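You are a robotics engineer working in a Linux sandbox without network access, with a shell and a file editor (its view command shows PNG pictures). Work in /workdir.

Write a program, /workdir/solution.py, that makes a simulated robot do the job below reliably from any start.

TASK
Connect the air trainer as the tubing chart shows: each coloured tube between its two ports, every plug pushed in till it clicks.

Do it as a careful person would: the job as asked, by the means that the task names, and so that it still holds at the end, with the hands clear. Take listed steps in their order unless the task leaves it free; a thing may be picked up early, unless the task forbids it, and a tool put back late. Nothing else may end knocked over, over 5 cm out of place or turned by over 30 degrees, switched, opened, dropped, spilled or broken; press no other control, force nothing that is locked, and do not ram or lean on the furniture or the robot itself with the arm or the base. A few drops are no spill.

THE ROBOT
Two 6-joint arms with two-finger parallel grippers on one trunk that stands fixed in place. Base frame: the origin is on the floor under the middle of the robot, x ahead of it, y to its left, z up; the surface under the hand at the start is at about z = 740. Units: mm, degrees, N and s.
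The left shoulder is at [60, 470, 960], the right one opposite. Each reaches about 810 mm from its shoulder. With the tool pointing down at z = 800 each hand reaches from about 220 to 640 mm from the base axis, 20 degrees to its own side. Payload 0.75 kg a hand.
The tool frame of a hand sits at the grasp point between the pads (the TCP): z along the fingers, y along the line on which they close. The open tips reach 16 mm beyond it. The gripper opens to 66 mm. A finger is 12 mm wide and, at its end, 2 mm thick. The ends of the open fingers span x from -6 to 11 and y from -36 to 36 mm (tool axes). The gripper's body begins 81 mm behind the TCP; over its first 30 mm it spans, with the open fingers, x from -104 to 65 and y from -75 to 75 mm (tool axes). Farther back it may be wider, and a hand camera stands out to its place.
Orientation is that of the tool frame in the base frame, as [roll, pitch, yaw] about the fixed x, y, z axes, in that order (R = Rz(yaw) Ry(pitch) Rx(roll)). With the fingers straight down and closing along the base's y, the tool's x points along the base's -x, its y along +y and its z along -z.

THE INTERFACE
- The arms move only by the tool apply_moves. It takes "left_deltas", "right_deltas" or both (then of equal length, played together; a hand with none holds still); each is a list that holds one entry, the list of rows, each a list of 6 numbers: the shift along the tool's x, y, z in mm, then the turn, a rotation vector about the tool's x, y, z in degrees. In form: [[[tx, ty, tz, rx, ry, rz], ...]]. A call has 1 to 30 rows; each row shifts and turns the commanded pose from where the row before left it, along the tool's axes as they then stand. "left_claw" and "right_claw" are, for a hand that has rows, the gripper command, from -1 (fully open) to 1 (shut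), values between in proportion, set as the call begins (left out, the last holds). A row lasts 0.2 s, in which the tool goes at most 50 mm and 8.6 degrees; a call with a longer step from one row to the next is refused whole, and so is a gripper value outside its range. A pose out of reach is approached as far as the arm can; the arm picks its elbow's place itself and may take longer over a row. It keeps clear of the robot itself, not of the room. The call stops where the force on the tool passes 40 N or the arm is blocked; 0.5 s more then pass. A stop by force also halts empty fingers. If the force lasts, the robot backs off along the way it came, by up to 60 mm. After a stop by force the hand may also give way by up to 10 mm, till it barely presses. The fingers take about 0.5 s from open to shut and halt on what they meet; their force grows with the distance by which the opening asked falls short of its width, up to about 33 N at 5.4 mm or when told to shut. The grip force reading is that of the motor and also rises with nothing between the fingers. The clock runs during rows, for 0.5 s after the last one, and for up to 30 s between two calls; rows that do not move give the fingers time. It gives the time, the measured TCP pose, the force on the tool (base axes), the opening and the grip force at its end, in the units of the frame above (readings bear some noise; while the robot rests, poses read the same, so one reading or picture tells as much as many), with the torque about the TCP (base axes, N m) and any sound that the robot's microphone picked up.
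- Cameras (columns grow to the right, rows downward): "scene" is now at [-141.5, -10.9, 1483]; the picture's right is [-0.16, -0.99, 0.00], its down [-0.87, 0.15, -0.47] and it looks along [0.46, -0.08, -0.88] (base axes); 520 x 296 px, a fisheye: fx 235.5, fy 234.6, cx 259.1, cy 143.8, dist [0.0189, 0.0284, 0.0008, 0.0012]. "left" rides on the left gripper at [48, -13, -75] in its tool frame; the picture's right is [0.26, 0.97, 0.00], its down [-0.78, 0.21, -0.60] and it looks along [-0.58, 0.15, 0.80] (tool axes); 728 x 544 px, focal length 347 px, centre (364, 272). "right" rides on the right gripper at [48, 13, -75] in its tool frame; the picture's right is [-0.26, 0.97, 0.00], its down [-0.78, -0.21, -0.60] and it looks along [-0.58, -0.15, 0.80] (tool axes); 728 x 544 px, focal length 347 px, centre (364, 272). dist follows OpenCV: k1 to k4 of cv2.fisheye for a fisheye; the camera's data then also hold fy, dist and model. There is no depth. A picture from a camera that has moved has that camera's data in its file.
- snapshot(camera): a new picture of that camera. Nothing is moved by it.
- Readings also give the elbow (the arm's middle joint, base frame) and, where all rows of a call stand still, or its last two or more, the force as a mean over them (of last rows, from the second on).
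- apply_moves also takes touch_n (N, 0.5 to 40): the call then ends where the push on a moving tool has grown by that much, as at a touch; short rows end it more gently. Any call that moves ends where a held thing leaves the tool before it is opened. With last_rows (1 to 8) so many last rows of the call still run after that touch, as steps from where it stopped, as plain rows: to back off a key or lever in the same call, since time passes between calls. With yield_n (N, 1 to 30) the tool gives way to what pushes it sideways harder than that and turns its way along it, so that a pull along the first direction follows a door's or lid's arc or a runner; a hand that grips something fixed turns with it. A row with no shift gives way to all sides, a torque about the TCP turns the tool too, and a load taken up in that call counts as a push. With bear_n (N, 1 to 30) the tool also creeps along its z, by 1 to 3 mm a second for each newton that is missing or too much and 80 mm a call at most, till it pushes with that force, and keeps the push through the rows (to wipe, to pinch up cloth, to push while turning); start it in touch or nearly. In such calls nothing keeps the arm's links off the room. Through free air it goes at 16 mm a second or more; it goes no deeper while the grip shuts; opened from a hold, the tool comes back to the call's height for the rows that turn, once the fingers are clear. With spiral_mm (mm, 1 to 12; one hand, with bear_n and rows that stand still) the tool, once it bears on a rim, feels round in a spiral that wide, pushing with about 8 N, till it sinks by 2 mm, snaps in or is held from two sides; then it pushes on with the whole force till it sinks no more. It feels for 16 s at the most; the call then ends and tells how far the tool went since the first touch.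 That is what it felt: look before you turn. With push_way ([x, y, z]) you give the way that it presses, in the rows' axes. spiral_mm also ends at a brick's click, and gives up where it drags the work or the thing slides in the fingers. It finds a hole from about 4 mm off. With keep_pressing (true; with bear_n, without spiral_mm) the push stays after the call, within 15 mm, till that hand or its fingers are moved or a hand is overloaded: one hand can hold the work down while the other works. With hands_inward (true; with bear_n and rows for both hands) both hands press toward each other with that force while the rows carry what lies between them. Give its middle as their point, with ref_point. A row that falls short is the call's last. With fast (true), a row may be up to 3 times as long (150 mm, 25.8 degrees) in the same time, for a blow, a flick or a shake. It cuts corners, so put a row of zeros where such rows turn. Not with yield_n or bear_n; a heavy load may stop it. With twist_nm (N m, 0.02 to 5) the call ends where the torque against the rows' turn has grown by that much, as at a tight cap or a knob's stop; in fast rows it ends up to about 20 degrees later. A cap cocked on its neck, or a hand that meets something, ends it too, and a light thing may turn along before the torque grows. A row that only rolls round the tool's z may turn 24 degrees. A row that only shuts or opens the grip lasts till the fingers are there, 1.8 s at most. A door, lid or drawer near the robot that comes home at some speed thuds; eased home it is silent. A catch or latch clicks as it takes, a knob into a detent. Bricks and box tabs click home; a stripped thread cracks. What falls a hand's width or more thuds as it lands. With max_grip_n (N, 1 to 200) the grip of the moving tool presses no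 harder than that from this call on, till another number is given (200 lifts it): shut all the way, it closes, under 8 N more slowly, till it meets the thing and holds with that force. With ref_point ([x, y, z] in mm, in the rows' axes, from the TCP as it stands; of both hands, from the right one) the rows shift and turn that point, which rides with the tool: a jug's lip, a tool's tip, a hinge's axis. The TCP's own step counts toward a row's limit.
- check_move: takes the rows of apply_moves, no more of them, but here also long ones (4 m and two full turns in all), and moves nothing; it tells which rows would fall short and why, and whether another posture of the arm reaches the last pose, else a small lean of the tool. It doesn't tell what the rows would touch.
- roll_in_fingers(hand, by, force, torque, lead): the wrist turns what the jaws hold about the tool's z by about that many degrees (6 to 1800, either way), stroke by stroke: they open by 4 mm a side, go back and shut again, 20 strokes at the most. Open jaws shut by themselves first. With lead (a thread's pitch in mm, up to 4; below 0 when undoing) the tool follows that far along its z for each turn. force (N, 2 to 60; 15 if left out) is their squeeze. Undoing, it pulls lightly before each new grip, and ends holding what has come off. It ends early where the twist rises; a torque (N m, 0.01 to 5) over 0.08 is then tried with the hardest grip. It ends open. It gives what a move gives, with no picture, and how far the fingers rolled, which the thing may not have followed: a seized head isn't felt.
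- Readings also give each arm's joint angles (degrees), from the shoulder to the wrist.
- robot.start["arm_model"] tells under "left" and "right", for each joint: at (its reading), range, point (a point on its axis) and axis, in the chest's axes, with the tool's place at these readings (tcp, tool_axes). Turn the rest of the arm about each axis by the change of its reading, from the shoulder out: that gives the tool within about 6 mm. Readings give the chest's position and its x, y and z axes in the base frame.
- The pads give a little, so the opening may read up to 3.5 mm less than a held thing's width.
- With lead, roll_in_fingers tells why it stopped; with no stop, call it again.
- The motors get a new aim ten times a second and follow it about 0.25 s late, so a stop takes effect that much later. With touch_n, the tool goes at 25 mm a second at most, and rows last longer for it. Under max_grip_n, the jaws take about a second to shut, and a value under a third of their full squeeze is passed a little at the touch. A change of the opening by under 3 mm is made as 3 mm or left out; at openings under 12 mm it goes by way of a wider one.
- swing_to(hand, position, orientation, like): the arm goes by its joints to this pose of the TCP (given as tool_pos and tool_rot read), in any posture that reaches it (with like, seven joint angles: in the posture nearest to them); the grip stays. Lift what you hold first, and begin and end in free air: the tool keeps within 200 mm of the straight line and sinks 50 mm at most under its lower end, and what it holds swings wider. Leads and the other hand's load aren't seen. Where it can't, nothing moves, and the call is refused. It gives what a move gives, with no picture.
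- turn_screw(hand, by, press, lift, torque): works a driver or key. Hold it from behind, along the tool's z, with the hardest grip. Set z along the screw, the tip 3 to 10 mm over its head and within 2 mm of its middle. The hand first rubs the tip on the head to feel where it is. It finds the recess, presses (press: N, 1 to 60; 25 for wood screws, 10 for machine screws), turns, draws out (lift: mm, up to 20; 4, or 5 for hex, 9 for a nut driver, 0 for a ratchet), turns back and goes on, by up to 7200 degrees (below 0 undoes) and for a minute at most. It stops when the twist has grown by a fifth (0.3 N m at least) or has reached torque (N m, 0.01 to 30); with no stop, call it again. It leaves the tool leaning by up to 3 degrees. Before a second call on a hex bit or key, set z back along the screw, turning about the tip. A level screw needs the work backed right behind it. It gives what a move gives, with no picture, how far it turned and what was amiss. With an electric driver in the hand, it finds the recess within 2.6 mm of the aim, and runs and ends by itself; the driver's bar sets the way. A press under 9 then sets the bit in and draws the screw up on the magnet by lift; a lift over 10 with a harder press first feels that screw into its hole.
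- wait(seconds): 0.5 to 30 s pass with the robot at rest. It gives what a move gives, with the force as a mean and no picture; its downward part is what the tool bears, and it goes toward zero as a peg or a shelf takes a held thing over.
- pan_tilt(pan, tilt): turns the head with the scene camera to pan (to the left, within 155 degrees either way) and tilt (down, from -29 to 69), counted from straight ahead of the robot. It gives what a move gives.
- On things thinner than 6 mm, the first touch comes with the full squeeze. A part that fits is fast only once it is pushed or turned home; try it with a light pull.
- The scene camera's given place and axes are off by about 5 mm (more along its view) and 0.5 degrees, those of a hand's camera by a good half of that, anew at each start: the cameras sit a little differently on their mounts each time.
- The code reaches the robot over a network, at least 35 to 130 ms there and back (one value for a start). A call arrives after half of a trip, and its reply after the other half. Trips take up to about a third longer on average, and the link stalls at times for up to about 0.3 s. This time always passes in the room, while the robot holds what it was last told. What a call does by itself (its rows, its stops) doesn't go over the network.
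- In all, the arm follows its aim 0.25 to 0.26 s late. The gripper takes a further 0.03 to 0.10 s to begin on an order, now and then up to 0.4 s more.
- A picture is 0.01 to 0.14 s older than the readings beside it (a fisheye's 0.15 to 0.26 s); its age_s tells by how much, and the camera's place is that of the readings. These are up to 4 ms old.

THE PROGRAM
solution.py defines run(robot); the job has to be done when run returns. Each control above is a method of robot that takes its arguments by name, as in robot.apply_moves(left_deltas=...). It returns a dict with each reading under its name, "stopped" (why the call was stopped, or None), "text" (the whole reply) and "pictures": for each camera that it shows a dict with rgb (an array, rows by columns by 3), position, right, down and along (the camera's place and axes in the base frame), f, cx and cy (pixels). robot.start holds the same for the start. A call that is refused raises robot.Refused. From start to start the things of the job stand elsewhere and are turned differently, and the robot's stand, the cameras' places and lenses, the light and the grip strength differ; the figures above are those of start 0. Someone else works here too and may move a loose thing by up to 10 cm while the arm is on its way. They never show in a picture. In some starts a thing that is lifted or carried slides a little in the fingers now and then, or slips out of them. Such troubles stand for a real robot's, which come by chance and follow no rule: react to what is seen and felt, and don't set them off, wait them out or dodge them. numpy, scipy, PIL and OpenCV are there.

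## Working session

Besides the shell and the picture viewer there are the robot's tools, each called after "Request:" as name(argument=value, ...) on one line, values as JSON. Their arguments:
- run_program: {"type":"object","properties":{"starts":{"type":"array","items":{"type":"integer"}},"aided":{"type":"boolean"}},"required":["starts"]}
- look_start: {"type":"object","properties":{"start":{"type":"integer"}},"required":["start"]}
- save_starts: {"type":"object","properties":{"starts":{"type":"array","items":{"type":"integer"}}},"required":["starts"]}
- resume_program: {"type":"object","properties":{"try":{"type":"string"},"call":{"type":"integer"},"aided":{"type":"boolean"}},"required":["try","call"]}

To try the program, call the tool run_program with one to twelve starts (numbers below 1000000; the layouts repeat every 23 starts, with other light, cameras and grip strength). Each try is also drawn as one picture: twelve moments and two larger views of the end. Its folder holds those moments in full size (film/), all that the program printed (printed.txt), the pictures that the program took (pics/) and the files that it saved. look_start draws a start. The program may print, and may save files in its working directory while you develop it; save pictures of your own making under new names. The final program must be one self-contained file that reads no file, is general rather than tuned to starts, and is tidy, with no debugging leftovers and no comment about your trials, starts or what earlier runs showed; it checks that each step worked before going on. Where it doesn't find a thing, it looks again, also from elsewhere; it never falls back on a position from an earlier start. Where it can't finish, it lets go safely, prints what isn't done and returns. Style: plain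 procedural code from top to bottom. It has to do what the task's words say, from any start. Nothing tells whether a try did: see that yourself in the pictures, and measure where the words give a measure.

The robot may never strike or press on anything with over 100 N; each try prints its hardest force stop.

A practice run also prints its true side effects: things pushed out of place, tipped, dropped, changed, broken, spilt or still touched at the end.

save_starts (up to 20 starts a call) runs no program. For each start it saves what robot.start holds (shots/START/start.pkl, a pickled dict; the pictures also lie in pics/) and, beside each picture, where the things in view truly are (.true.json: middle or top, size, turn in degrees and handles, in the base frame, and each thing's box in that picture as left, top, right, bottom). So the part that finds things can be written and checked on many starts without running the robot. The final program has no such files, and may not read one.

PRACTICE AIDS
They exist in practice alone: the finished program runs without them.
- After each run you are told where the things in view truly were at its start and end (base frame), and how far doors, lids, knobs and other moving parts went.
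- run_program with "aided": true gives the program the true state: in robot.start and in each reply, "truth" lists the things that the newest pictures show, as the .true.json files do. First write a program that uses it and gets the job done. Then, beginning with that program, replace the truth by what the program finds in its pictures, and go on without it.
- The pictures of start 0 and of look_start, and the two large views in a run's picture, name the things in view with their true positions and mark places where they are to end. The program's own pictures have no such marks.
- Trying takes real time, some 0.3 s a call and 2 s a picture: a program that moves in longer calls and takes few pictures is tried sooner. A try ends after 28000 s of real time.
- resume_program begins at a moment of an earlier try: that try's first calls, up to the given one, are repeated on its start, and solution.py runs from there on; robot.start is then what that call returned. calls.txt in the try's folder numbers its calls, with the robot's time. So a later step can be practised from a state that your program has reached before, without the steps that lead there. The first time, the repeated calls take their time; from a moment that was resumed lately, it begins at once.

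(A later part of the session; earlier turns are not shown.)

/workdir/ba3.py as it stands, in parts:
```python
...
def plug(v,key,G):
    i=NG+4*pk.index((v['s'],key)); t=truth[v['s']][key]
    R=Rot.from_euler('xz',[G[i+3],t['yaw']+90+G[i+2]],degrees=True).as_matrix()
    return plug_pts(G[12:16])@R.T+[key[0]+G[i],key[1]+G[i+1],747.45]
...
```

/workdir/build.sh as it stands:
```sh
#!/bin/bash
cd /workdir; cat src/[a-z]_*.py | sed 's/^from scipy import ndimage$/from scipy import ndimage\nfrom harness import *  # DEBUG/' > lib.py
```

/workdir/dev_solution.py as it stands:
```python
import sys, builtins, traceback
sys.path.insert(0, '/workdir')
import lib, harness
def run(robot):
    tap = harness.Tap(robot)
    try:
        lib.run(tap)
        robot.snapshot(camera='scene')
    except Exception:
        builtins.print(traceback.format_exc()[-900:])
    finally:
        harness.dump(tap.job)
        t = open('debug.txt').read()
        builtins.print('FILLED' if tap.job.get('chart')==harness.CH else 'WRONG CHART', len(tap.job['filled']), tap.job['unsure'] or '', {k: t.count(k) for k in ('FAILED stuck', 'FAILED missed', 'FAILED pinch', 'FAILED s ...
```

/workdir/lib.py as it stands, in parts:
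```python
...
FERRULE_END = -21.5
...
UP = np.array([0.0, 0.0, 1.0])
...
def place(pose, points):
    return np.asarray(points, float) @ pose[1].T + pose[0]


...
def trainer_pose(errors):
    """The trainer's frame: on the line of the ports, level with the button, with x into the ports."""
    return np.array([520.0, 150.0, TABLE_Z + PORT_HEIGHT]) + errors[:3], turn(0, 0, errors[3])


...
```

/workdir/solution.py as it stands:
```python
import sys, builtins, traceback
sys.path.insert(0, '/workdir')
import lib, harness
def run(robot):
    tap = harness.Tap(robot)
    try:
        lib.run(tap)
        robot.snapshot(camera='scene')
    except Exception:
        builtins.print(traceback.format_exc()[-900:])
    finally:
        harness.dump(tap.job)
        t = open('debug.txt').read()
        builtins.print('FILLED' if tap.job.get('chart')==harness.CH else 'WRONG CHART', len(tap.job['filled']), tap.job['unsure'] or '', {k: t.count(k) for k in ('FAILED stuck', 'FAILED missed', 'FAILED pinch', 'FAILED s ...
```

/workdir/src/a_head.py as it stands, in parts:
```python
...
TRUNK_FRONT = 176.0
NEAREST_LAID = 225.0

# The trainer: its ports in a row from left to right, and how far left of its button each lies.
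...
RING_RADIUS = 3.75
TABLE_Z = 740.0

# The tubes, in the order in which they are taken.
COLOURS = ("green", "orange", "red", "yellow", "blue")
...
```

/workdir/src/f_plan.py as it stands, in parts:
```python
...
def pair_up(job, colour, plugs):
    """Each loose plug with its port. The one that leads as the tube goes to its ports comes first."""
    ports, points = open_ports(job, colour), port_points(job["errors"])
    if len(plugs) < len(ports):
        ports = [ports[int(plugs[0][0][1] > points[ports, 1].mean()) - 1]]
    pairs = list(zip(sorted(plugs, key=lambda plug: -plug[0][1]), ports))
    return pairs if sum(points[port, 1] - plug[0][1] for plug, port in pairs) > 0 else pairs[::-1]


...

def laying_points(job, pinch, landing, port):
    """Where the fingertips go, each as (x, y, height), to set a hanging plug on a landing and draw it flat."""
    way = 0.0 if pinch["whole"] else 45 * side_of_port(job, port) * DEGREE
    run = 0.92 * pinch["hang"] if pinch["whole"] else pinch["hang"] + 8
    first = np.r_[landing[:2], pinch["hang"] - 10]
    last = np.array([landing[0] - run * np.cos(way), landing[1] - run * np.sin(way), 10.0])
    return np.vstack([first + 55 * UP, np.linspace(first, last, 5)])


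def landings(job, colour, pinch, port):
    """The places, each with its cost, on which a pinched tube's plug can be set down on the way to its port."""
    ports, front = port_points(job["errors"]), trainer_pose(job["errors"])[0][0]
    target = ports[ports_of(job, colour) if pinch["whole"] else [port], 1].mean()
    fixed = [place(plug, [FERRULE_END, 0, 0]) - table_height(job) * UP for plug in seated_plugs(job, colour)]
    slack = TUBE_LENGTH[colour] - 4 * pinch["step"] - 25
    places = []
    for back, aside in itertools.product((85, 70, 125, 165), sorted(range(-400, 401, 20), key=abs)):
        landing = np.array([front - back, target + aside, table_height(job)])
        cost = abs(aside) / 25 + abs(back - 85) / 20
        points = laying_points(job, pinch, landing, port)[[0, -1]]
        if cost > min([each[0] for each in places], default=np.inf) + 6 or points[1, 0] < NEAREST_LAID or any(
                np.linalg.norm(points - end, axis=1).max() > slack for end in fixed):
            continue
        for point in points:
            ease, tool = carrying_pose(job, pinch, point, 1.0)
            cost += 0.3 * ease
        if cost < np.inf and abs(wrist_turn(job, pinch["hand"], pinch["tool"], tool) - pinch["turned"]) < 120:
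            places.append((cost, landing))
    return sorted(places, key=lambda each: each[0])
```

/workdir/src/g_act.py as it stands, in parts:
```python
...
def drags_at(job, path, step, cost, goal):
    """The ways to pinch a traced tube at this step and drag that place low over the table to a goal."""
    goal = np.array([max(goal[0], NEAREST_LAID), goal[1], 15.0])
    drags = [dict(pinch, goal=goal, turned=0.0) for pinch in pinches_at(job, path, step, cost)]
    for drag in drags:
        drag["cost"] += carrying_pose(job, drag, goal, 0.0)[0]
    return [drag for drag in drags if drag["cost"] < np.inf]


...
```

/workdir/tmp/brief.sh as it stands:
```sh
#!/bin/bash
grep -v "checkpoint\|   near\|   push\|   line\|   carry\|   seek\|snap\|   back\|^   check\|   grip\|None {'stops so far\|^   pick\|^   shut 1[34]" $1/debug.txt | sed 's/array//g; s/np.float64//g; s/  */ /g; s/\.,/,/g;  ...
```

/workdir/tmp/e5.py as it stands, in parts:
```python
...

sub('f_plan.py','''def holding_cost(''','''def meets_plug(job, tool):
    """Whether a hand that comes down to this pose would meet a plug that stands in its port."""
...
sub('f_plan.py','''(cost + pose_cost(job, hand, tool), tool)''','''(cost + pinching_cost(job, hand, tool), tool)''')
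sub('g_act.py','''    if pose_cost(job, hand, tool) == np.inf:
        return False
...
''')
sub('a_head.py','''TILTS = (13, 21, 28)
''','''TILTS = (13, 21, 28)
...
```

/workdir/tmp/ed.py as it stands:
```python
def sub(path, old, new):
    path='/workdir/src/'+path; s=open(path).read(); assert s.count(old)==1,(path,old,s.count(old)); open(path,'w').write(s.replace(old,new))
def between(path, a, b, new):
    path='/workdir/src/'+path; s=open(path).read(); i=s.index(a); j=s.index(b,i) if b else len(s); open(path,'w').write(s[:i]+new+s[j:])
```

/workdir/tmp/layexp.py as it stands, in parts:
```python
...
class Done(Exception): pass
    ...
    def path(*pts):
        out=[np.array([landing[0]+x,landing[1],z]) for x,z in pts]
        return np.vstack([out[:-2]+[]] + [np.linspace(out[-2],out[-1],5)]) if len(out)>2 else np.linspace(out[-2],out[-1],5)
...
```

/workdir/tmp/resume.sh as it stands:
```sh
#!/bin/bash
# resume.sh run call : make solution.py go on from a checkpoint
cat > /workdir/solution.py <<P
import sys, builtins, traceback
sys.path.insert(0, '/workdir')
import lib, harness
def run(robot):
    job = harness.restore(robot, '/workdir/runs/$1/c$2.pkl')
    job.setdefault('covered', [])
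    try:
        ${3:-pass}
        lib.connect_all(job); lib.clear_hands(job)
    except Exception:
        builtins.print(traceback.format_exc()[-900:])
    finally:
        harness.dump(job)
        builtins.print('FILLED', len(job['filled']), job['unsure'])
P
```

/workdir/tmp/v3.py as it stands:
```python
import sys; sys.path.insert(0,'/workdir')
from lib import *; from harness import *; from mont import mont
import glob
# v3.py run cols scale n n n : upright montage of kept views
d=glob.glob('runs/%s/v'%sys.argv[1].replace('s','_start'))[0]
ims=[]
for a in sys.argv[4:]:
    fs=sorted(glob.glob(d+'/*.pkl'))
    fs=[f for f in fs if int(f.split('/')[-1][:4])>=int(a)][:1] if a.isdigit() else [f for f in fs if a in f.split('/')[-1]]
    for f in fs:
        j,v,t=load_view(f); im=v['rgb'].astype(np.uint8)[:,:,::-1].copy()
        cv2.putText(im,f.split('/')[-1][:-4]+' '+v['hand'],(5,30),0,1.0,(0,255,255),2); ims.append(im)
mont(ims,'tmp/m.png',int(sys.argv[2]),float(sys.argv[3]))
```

View /workdir/tmp/m.png

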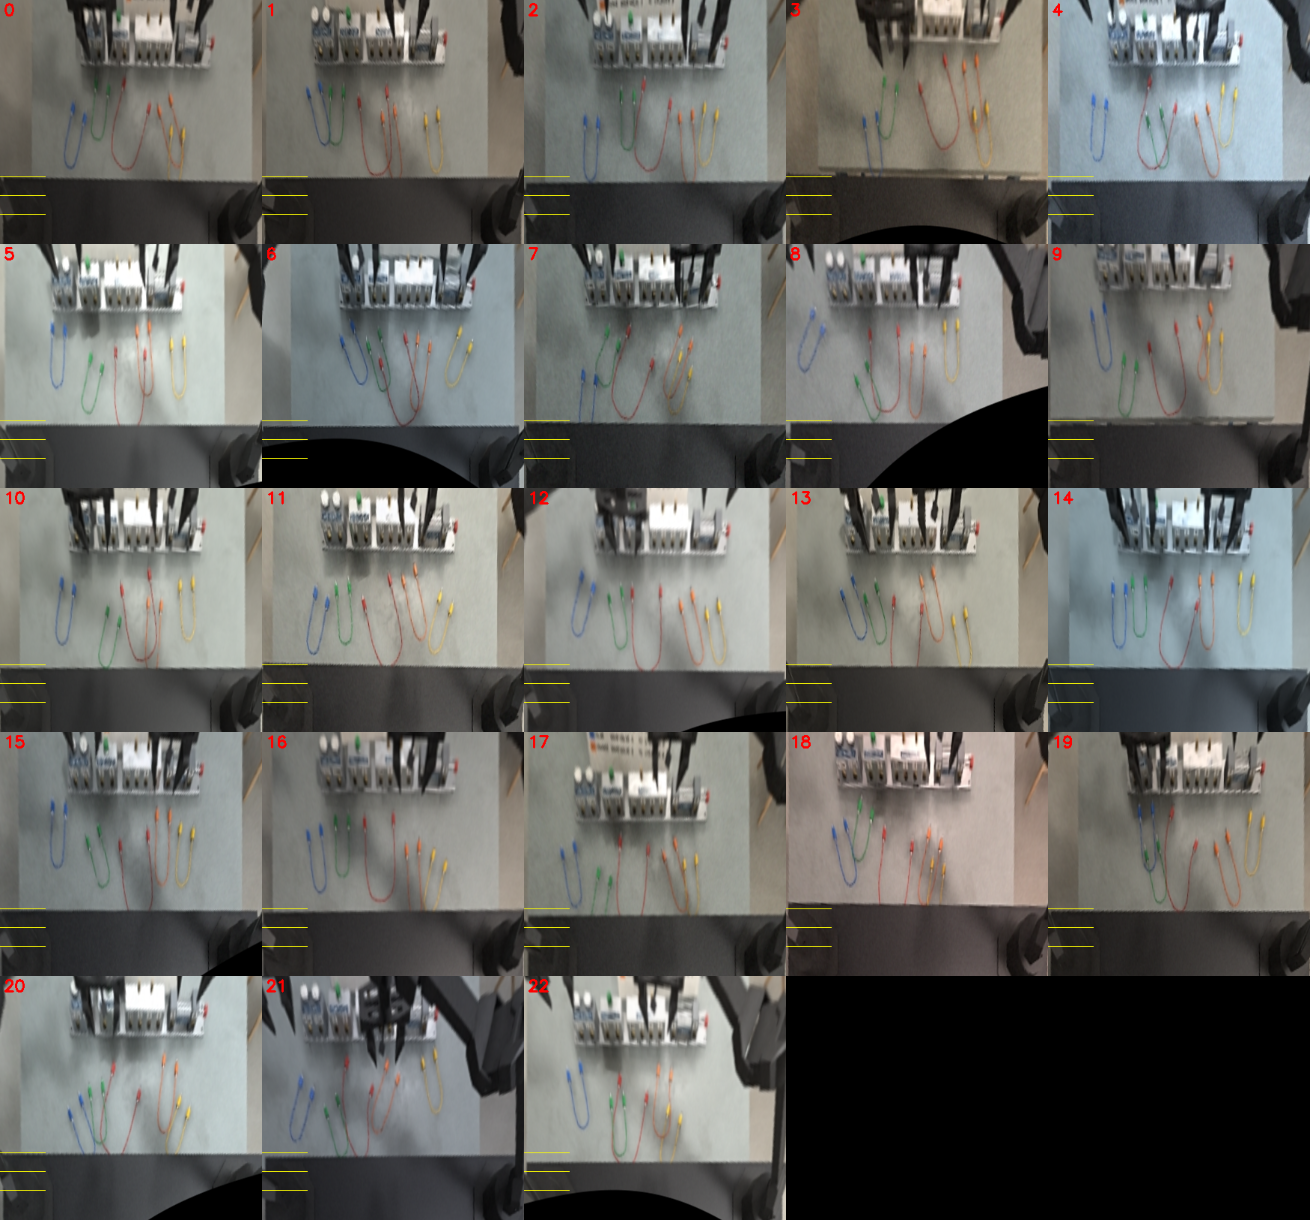

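```bash
cd /workdir; grep -n NEAREST_LAID src/*.py; python3 - <<'E'
import sys; sys.path.insert(0,'tmp')
from ed import *
sub('a_head.py','''NEAREST_LAID = 225.0
''','')
sub('a_head.py','''TABLE_Z = 740.0
''','''TABLE_Z = 740.0
TABLE_IN_FRONT = 335.0
''')
sub('f_plan.py','''def laying_points(job, pinch, landing, port):''','''def nearest_laid(job):
    """The least x at which a tube is let go: well off the trunk and the table's front edge."""
    return max(TRUNK_FRONT + 49, trainer_pose(job["errors"])[0][0] - TABLE_IN_FRONT + 38)


def laying_points(job, pinch, landing, port):''')
sub('f_plan.py','(85, 70, 125, 165)','(85, 70, 105, 125, 165)')
sub('f_plan.py','''        if cost > min([each[0] for each in places], default=np.inf) + 6 or points[1, 0] < NEAREST_LAID or any(
                np.linalg.norm(points - end, axis=1).max() > slack for end in fixed):
            continue
''','''        taut = any(np.linalg.norm(points - end, axis=1).max() > slack for end in fixed)
        if taut or points[1, 0] < nearest_laid(job) or cost > min([each[0] for each in places], default=np.inf) + 6:
            continue
''')
sub('g_act.py','max(goal[0], NEAREST_LAID)','max(goal[0], nearest_laid(job))')
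E
./build.sh; tmp/resume.sh 050_start95 348
```

```text
src/a_head.py:18:NEAREST_LAID = 225.0
src/f_plan.py:222:        if cost > min([each[0] for each in places], default=np.inf) + 6 or points[1, 0] < NEAREST_LAID or any(
src/g_act.py:168:    goal = np.array([max(goal[0], NEAREST_LAID), goal[1], 15.0])
```

Request:
resume_program(try="050_start95", call=348)

```text
start 95: the program ran to its end; ended at 577 s after 136 calls; force stops 0; side effects: none; picture: runs/057_start95/film.png
truly, at the start (base frame, mm): red link tube middle [374.0, -135.0, 743.0]; red tube plug middle [449.0, -6.0, 747.0], turned -60.0 degrees; red tube plug middle [523.0, -136.0, 747.0], turned -60.0 degrees; green link tube middle [372.0, 172.0, 743.0]; green tube plug middle [466.0, 184.0, 747.0], turned -104.0 degrees; green tube plug middle [450.0, 117.0, 747.0], turned -104.0 degrees; yellow link tube middle [307.0, -350.0, 743.0]; yellow tube plug middle [383.0, -293.0, 747.0], turned -74.0 degrees; yellow tube plug middle [401.0, -358.0, 747.0], turned -74.0 degrees; blue link tube middle [274.0, 235.0, 743.0]; blue tube plug middle [358.0, 289.0, 747.0], turned -77.0 degrees; blue tube plug middle [373.0, 223.0, 747.0], turned -77.0 degrees; orange link tube middle [414.0, -296.0, 743.0]; orange tube plug middle [509.0, -237.0, 747.0], turned -76.0 degrees; orange tube plug middle [526.0, -303.0, 747.0], turned -76.0 degrees; start valve button middle [617.0, 63.0, 830.0], slid to -0.0 (shut 0.0, open 5.0)
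truly, at the end (base frame, mm): red link tube middle [452.0, 68.0, 757.0]; red tube plug middle [559.0, 222.0, 780.0], turned -90.0 degrees; green link tube middle [472.0, 128.0, 766.0]; green tube plug middle [559.0, 168.0, 780.0], turned -90.0 degrees; green tube plug middle [559.0, 88.0, 780.0], turned -90.0 degrees; yellow link tube middle [471.0, -2.0, 771.0]; yellow tube plug middle [559.0, 37.0, 780.0], turned -90.0 degrees; yellow tube plug middle [559.0, -41.0, 780.0], turned -90.0 degrees; blue link tube middle [468.0, -191.0, 769.0]; blue tube plug middle [559.0, -133.0, 780.0], turned -90.0 degrees; blue tube plug middle [559.0, -247.0, 780.0], turned -90.0 degrees; orange link tube middle [462.0, -266.0, 761.0]; orange tube plug middle [559.0, -179.0, 780.0], turned -90.0 degrees
truly, parts that move: start valve button slides from 0 (shut) to 5 (open) mm: -0 at the start, -0 to -0 on the way, -0 at the end
FILLED 10 set()
```

```bash
cd /workdir; tmp/brief.sh runs/057_start95; tmp/resume.sh 050_start99 347
```

```text
blue call 351 [[375, 217, 751], 12, 8, [361, 283, 749], 12, 6] []
 traced 47 plans 3 crossing 0
 shift left whole 128 [231.4 199.4 743.5] 322 -52 cost 1.9 to [487.1 61. 740.5]
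 aside [-0, -0, 0], -1.0
 shut 2.5 miss [-0.6 1.1 -0.6 -0.1 -0.1 0.2]
blue call 380 [[442, -1, 748], -9, 8, [472, 46, 748], -21, 6] [False, 2.3, 8, 'right', 28]
 traced 47 plans 8 crossing 0
 shift right whole 136 [313.8 64.6 743.5] 84 6 cost 0.8 to [ 487.1 -159. 740.5]
 aside [-0, 0, 0], 1.0
 shut 2.5 miss [ 0.7 -1.7 0.3 -0.5 -0. -0. ]
 haul [315.2 63.1 791.3] lag 7.6 [ 1.9 3.3 -1.8]
blue call 409 [[ 453, -199, 748], -3, 8, [ 478, -135, 747], -7, 6] [False, 0.0, 8, 'right', 21]
blue call 442 [[ 481, -136, 748], 40, 6] [False, 0.1, 6, 'right', 21]
```

Request:
resume_program(try="050_start99", call=347)

```text
start 99: the program ran to its end; ended at 528 s after 113 calls; force stops 0; side effects: none; picture: runs/058_start99/film.png
truly, at the start (base frame, mm): red link tube middle [312.0, 153.0, 743.0]; red tube plug middle [461.0, 143.0, 747.0], turned -124.0 degrees; red tube plug middle [377.0, 19.0, 747.0], turned -124.0 degrees; green link tube middle [367.0, 269.0, 743.0]; green tube plug middle [459.0, 255.0, 747.0], turned -122.0 degrees; green tube plug middle [424.0, 197.0, 747.0], turned -122.0 degrees; yellow link tube middle [297.0, -110.0, 745.0]; yellow tube plug middle [395.0, -129.0, 747.0], turned -118.0 degrees; yellow tube plug middle [352.0, -182.0, 747.0], turned -119.0 degrees; blue link tube middle [247.0, 368.0, 743.0]; blue tube plug middle [346.0, 383.0, 747.0], turned -102.0 degrees; blue tube plug middle [332.0, 316.0, 747.0], turned -102.0 degrees; orange link tube middle [355.0, -97.0, 743.0]; orange tube plug middle [463.0, -130.0, 747.0], turned -124.0 degrees; orange tube plug middle [424.0, -183.0, 747.0], turned -122.0 degrees; start valve button middle [567.0, 163.0, 830.0], slid to -0.0 (shut 0.0, open 5.0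)
truly, at the end (base frame, mm): red link tube middle [403.0, 167.0, 757.0]; red tube plug middle [509.0, 322.0, 780.0], turned -90.0 degrees; red tube plug middle [509.0, 13.0, 780.0], turned -90.0 degrees; green link tube middle [425.0, 228.0, 766.0]; green tube plug middle [509.0, 268.0, 780.0], turned -90.0 degrees; green tube plug middle [509.0, 188.0, 780.0], turned -90.0 degrees; yellow link tube middle [422.0, 99.0, 768.0]; yellow tube plug middle [509.0, 137.0, 780.0], turned -90.0 degrees; yellow tube plug middle [509.0, 59.0, 780.0], turned -90.0 degrees; blue link tube middle [430.0, -74.0, 787.0]; blue tube plug middle [509.0, -147.0, 780.0], turned -90.0 degrees; blue tube plug middle [509.0, -33.0, 780.0], turned 85.0 degrees; orange link tube middle [412.0, -166.0, 761.0]; orange tube plug middle [509.0, -79.0, 780.0], turned -90.0 degrees; orange tube plug middle [509.0, -253.0, 780.0], turned -90.0 degrees
truly, parts that move: start valve button slides from 0 (shut) to 5 (open) mm: -0 at the start, -0 to -0 on the way, -0 at the end
FILLED 10 set()
```

```bash
cd /workdir; tmp/brief.sh runs/058_start99; cp dev_solution.py solution.py
```

```text
blue call 350 [[327, 310, 752], -17, 8, [344, 382, 749], -12, 6] []
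 traced 47 plans 4 crossing 0
 shift left whole 112 [201. 347.8 742.9] 325 -55 cost 8.6 to [434.4 -12.2 739.9]
 aside [-0, -0, 0], 1.0
 shut 2.5 miss [ 0.1 -0.7 0.9 -0.2 -0.1 -0. ]
blue call 383 [[401, -81, 747], -42, 8, [358, -73, 751], -11, 6] [False, 0.0, 8, 'right', 21]
blue call 417 [[384, -82, 750], 72, 6] [False, 0.6, 6, 'right', 21]
```

```bash
cd /workdir; tail -22 runs/058_start99/debug.txt | cut -c1-170; python3 tmp/v3.py 058s99 3 0.6 find check
```

```text
   push 19.0 [0. 0.] [13.4 -0.4  2. ] [-17.   -0.9  -6.8] [ 0.3 -0.7  0.3] 1
checkpoint c414 at call 414
blue call 417 [(array([384., -82., 750.]), 72, 6)] [(False, np.float64(0.6), 6, 'right', 21)]
   pick right [383.9 -82.7 749.7] 71 change [ 0.1 -0.8  0.1  0.   0.  -0.2] match 1.00
   shut 14.2 miss [-0.4 -1.  -0.2 -0.2  0.1  0. ]
   grip [ 3.4 -0.1  2.8  0.2 -8.4  1. ]
   line -38 True grip change [-0.7  0.1  0.8 -0.2  0.9  0.2] tip [-37.7  -1.3  -4.5]
   line -24 True grip change [ 0.2 -0.1 -0.2  0.3 -1.2  0. ] tip [-24.2  -0.9  -4.6]
   near -2.5 [-3.3  0.4 -0.3] [-5.3 -6.   1.1]
   near 2.5 [ 0.7  0.4 -0.4] [-7.9 -6.5  1.6]
   seek 2.0 [ 3.8 -0.1  1.9] [-5.5  0.6 -3. ]
   push 10.0 [0. 0.] [ 7.1 -0.3  2.1] [-9.9  0.3 -5.7] [ 0.3 -0.3  0.1] 0
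   push 14.0 [0. 0.] [ 8.9 -0.1  2.1] [-20.8  -6.9  -2.2] [-0.1 -0.1  0.1] 0
   push 18.0 [0. 0.] [9.5 0.1 2. ] [-22.7  -4.7  -0.6] [-0.2 -0.   0.2] 0
   push 22.0 [0. 0.] [9.7 0.2 2.1] [-30.5  -9.9  -2.4] [-0.2 -0.   0.2] 0
   push 22.0 [1.5 0. ] [10.   0.6  1.6] [-35.7 -16.4  -2. ] [-0.  -0.6  0.5] 0
  [call 447]  snap
   push 22.0 [-1.5  0. ] [17.6  0.4  1.6] [-18.2   2.    4.2] [ 0.5 -0.1  0.2] 1
checkpoint c450 at call 450
   check [0, 1, 2, 3] {0: 14.7, 1: 15.5, 2: 15.5, 3: 15.3, 4: None}
   check [4, 5, 6, 7] {3: 14.5, 4: 14.3, 5: 15.3, 6: 17.0, 7: 15.3, 8: 16.2}
   check [8, 9] {8: 16.2, 9: 15.9, 7: 15.5}
```

View /workdir/tmp/m.png

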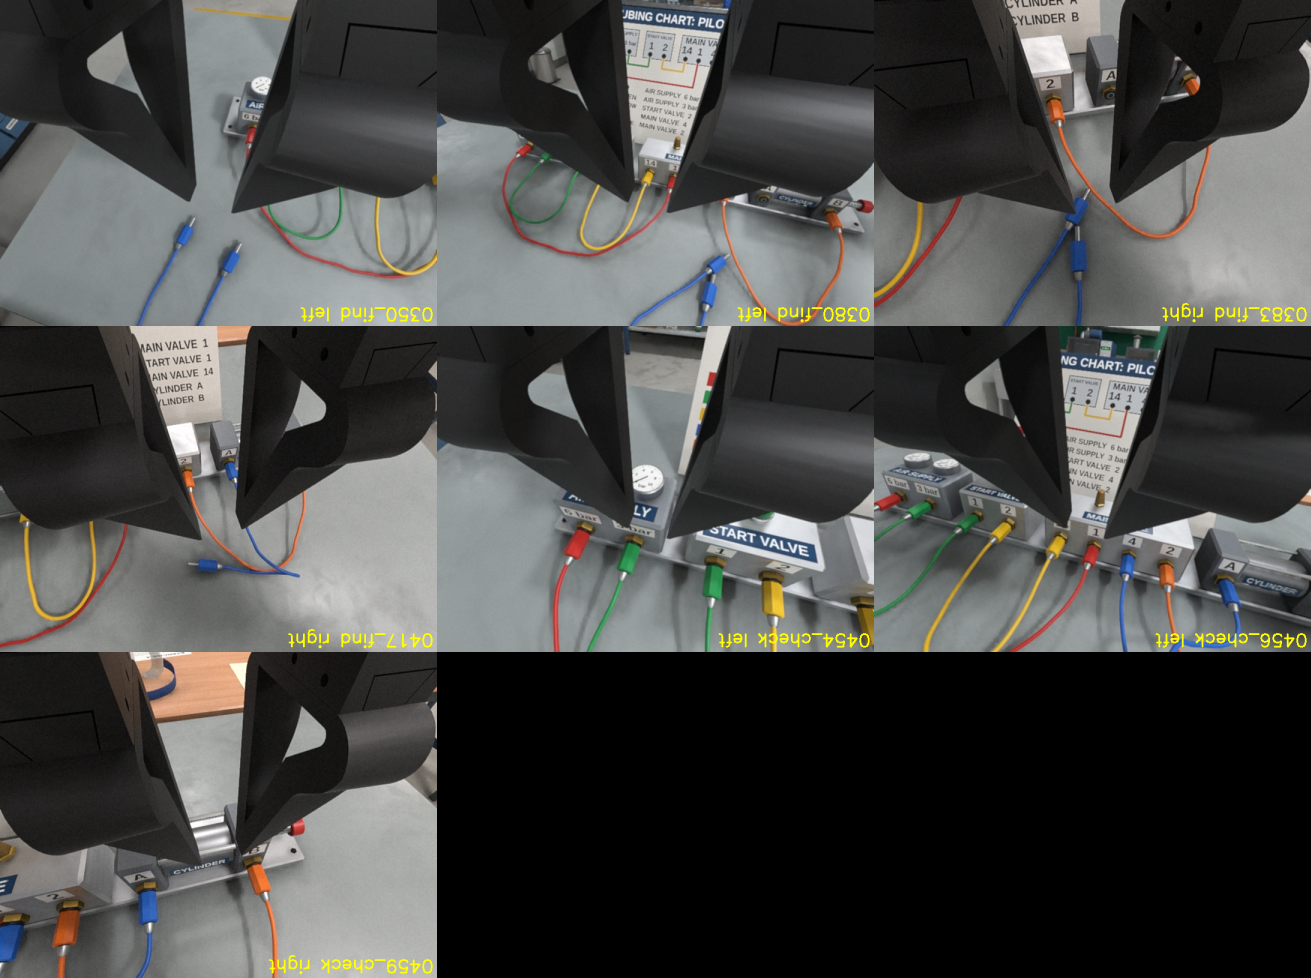

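```bash
cd /workdir; python3 - <<'E'
import sys; sys.path.insert(0,'tmp')
from ed import *
sub('f_plan.py','''    pairs = list(zip(sorted(plugs, key=lambda plug: -plug[0][1]), ports))
''','''    leftward = np.cross(UP, sum(plug[1][:, 0] for plug in plugs) + [1, 0, 0])
    pairs = list(zip(sorted(plugs, key=lambda plug: -place(plug, [FERRULE_END, 0, 0]) @ leftward), ports))
''')
E
./build.sh; cp dev_solution.py solution.py
```

```text
(no output)
```

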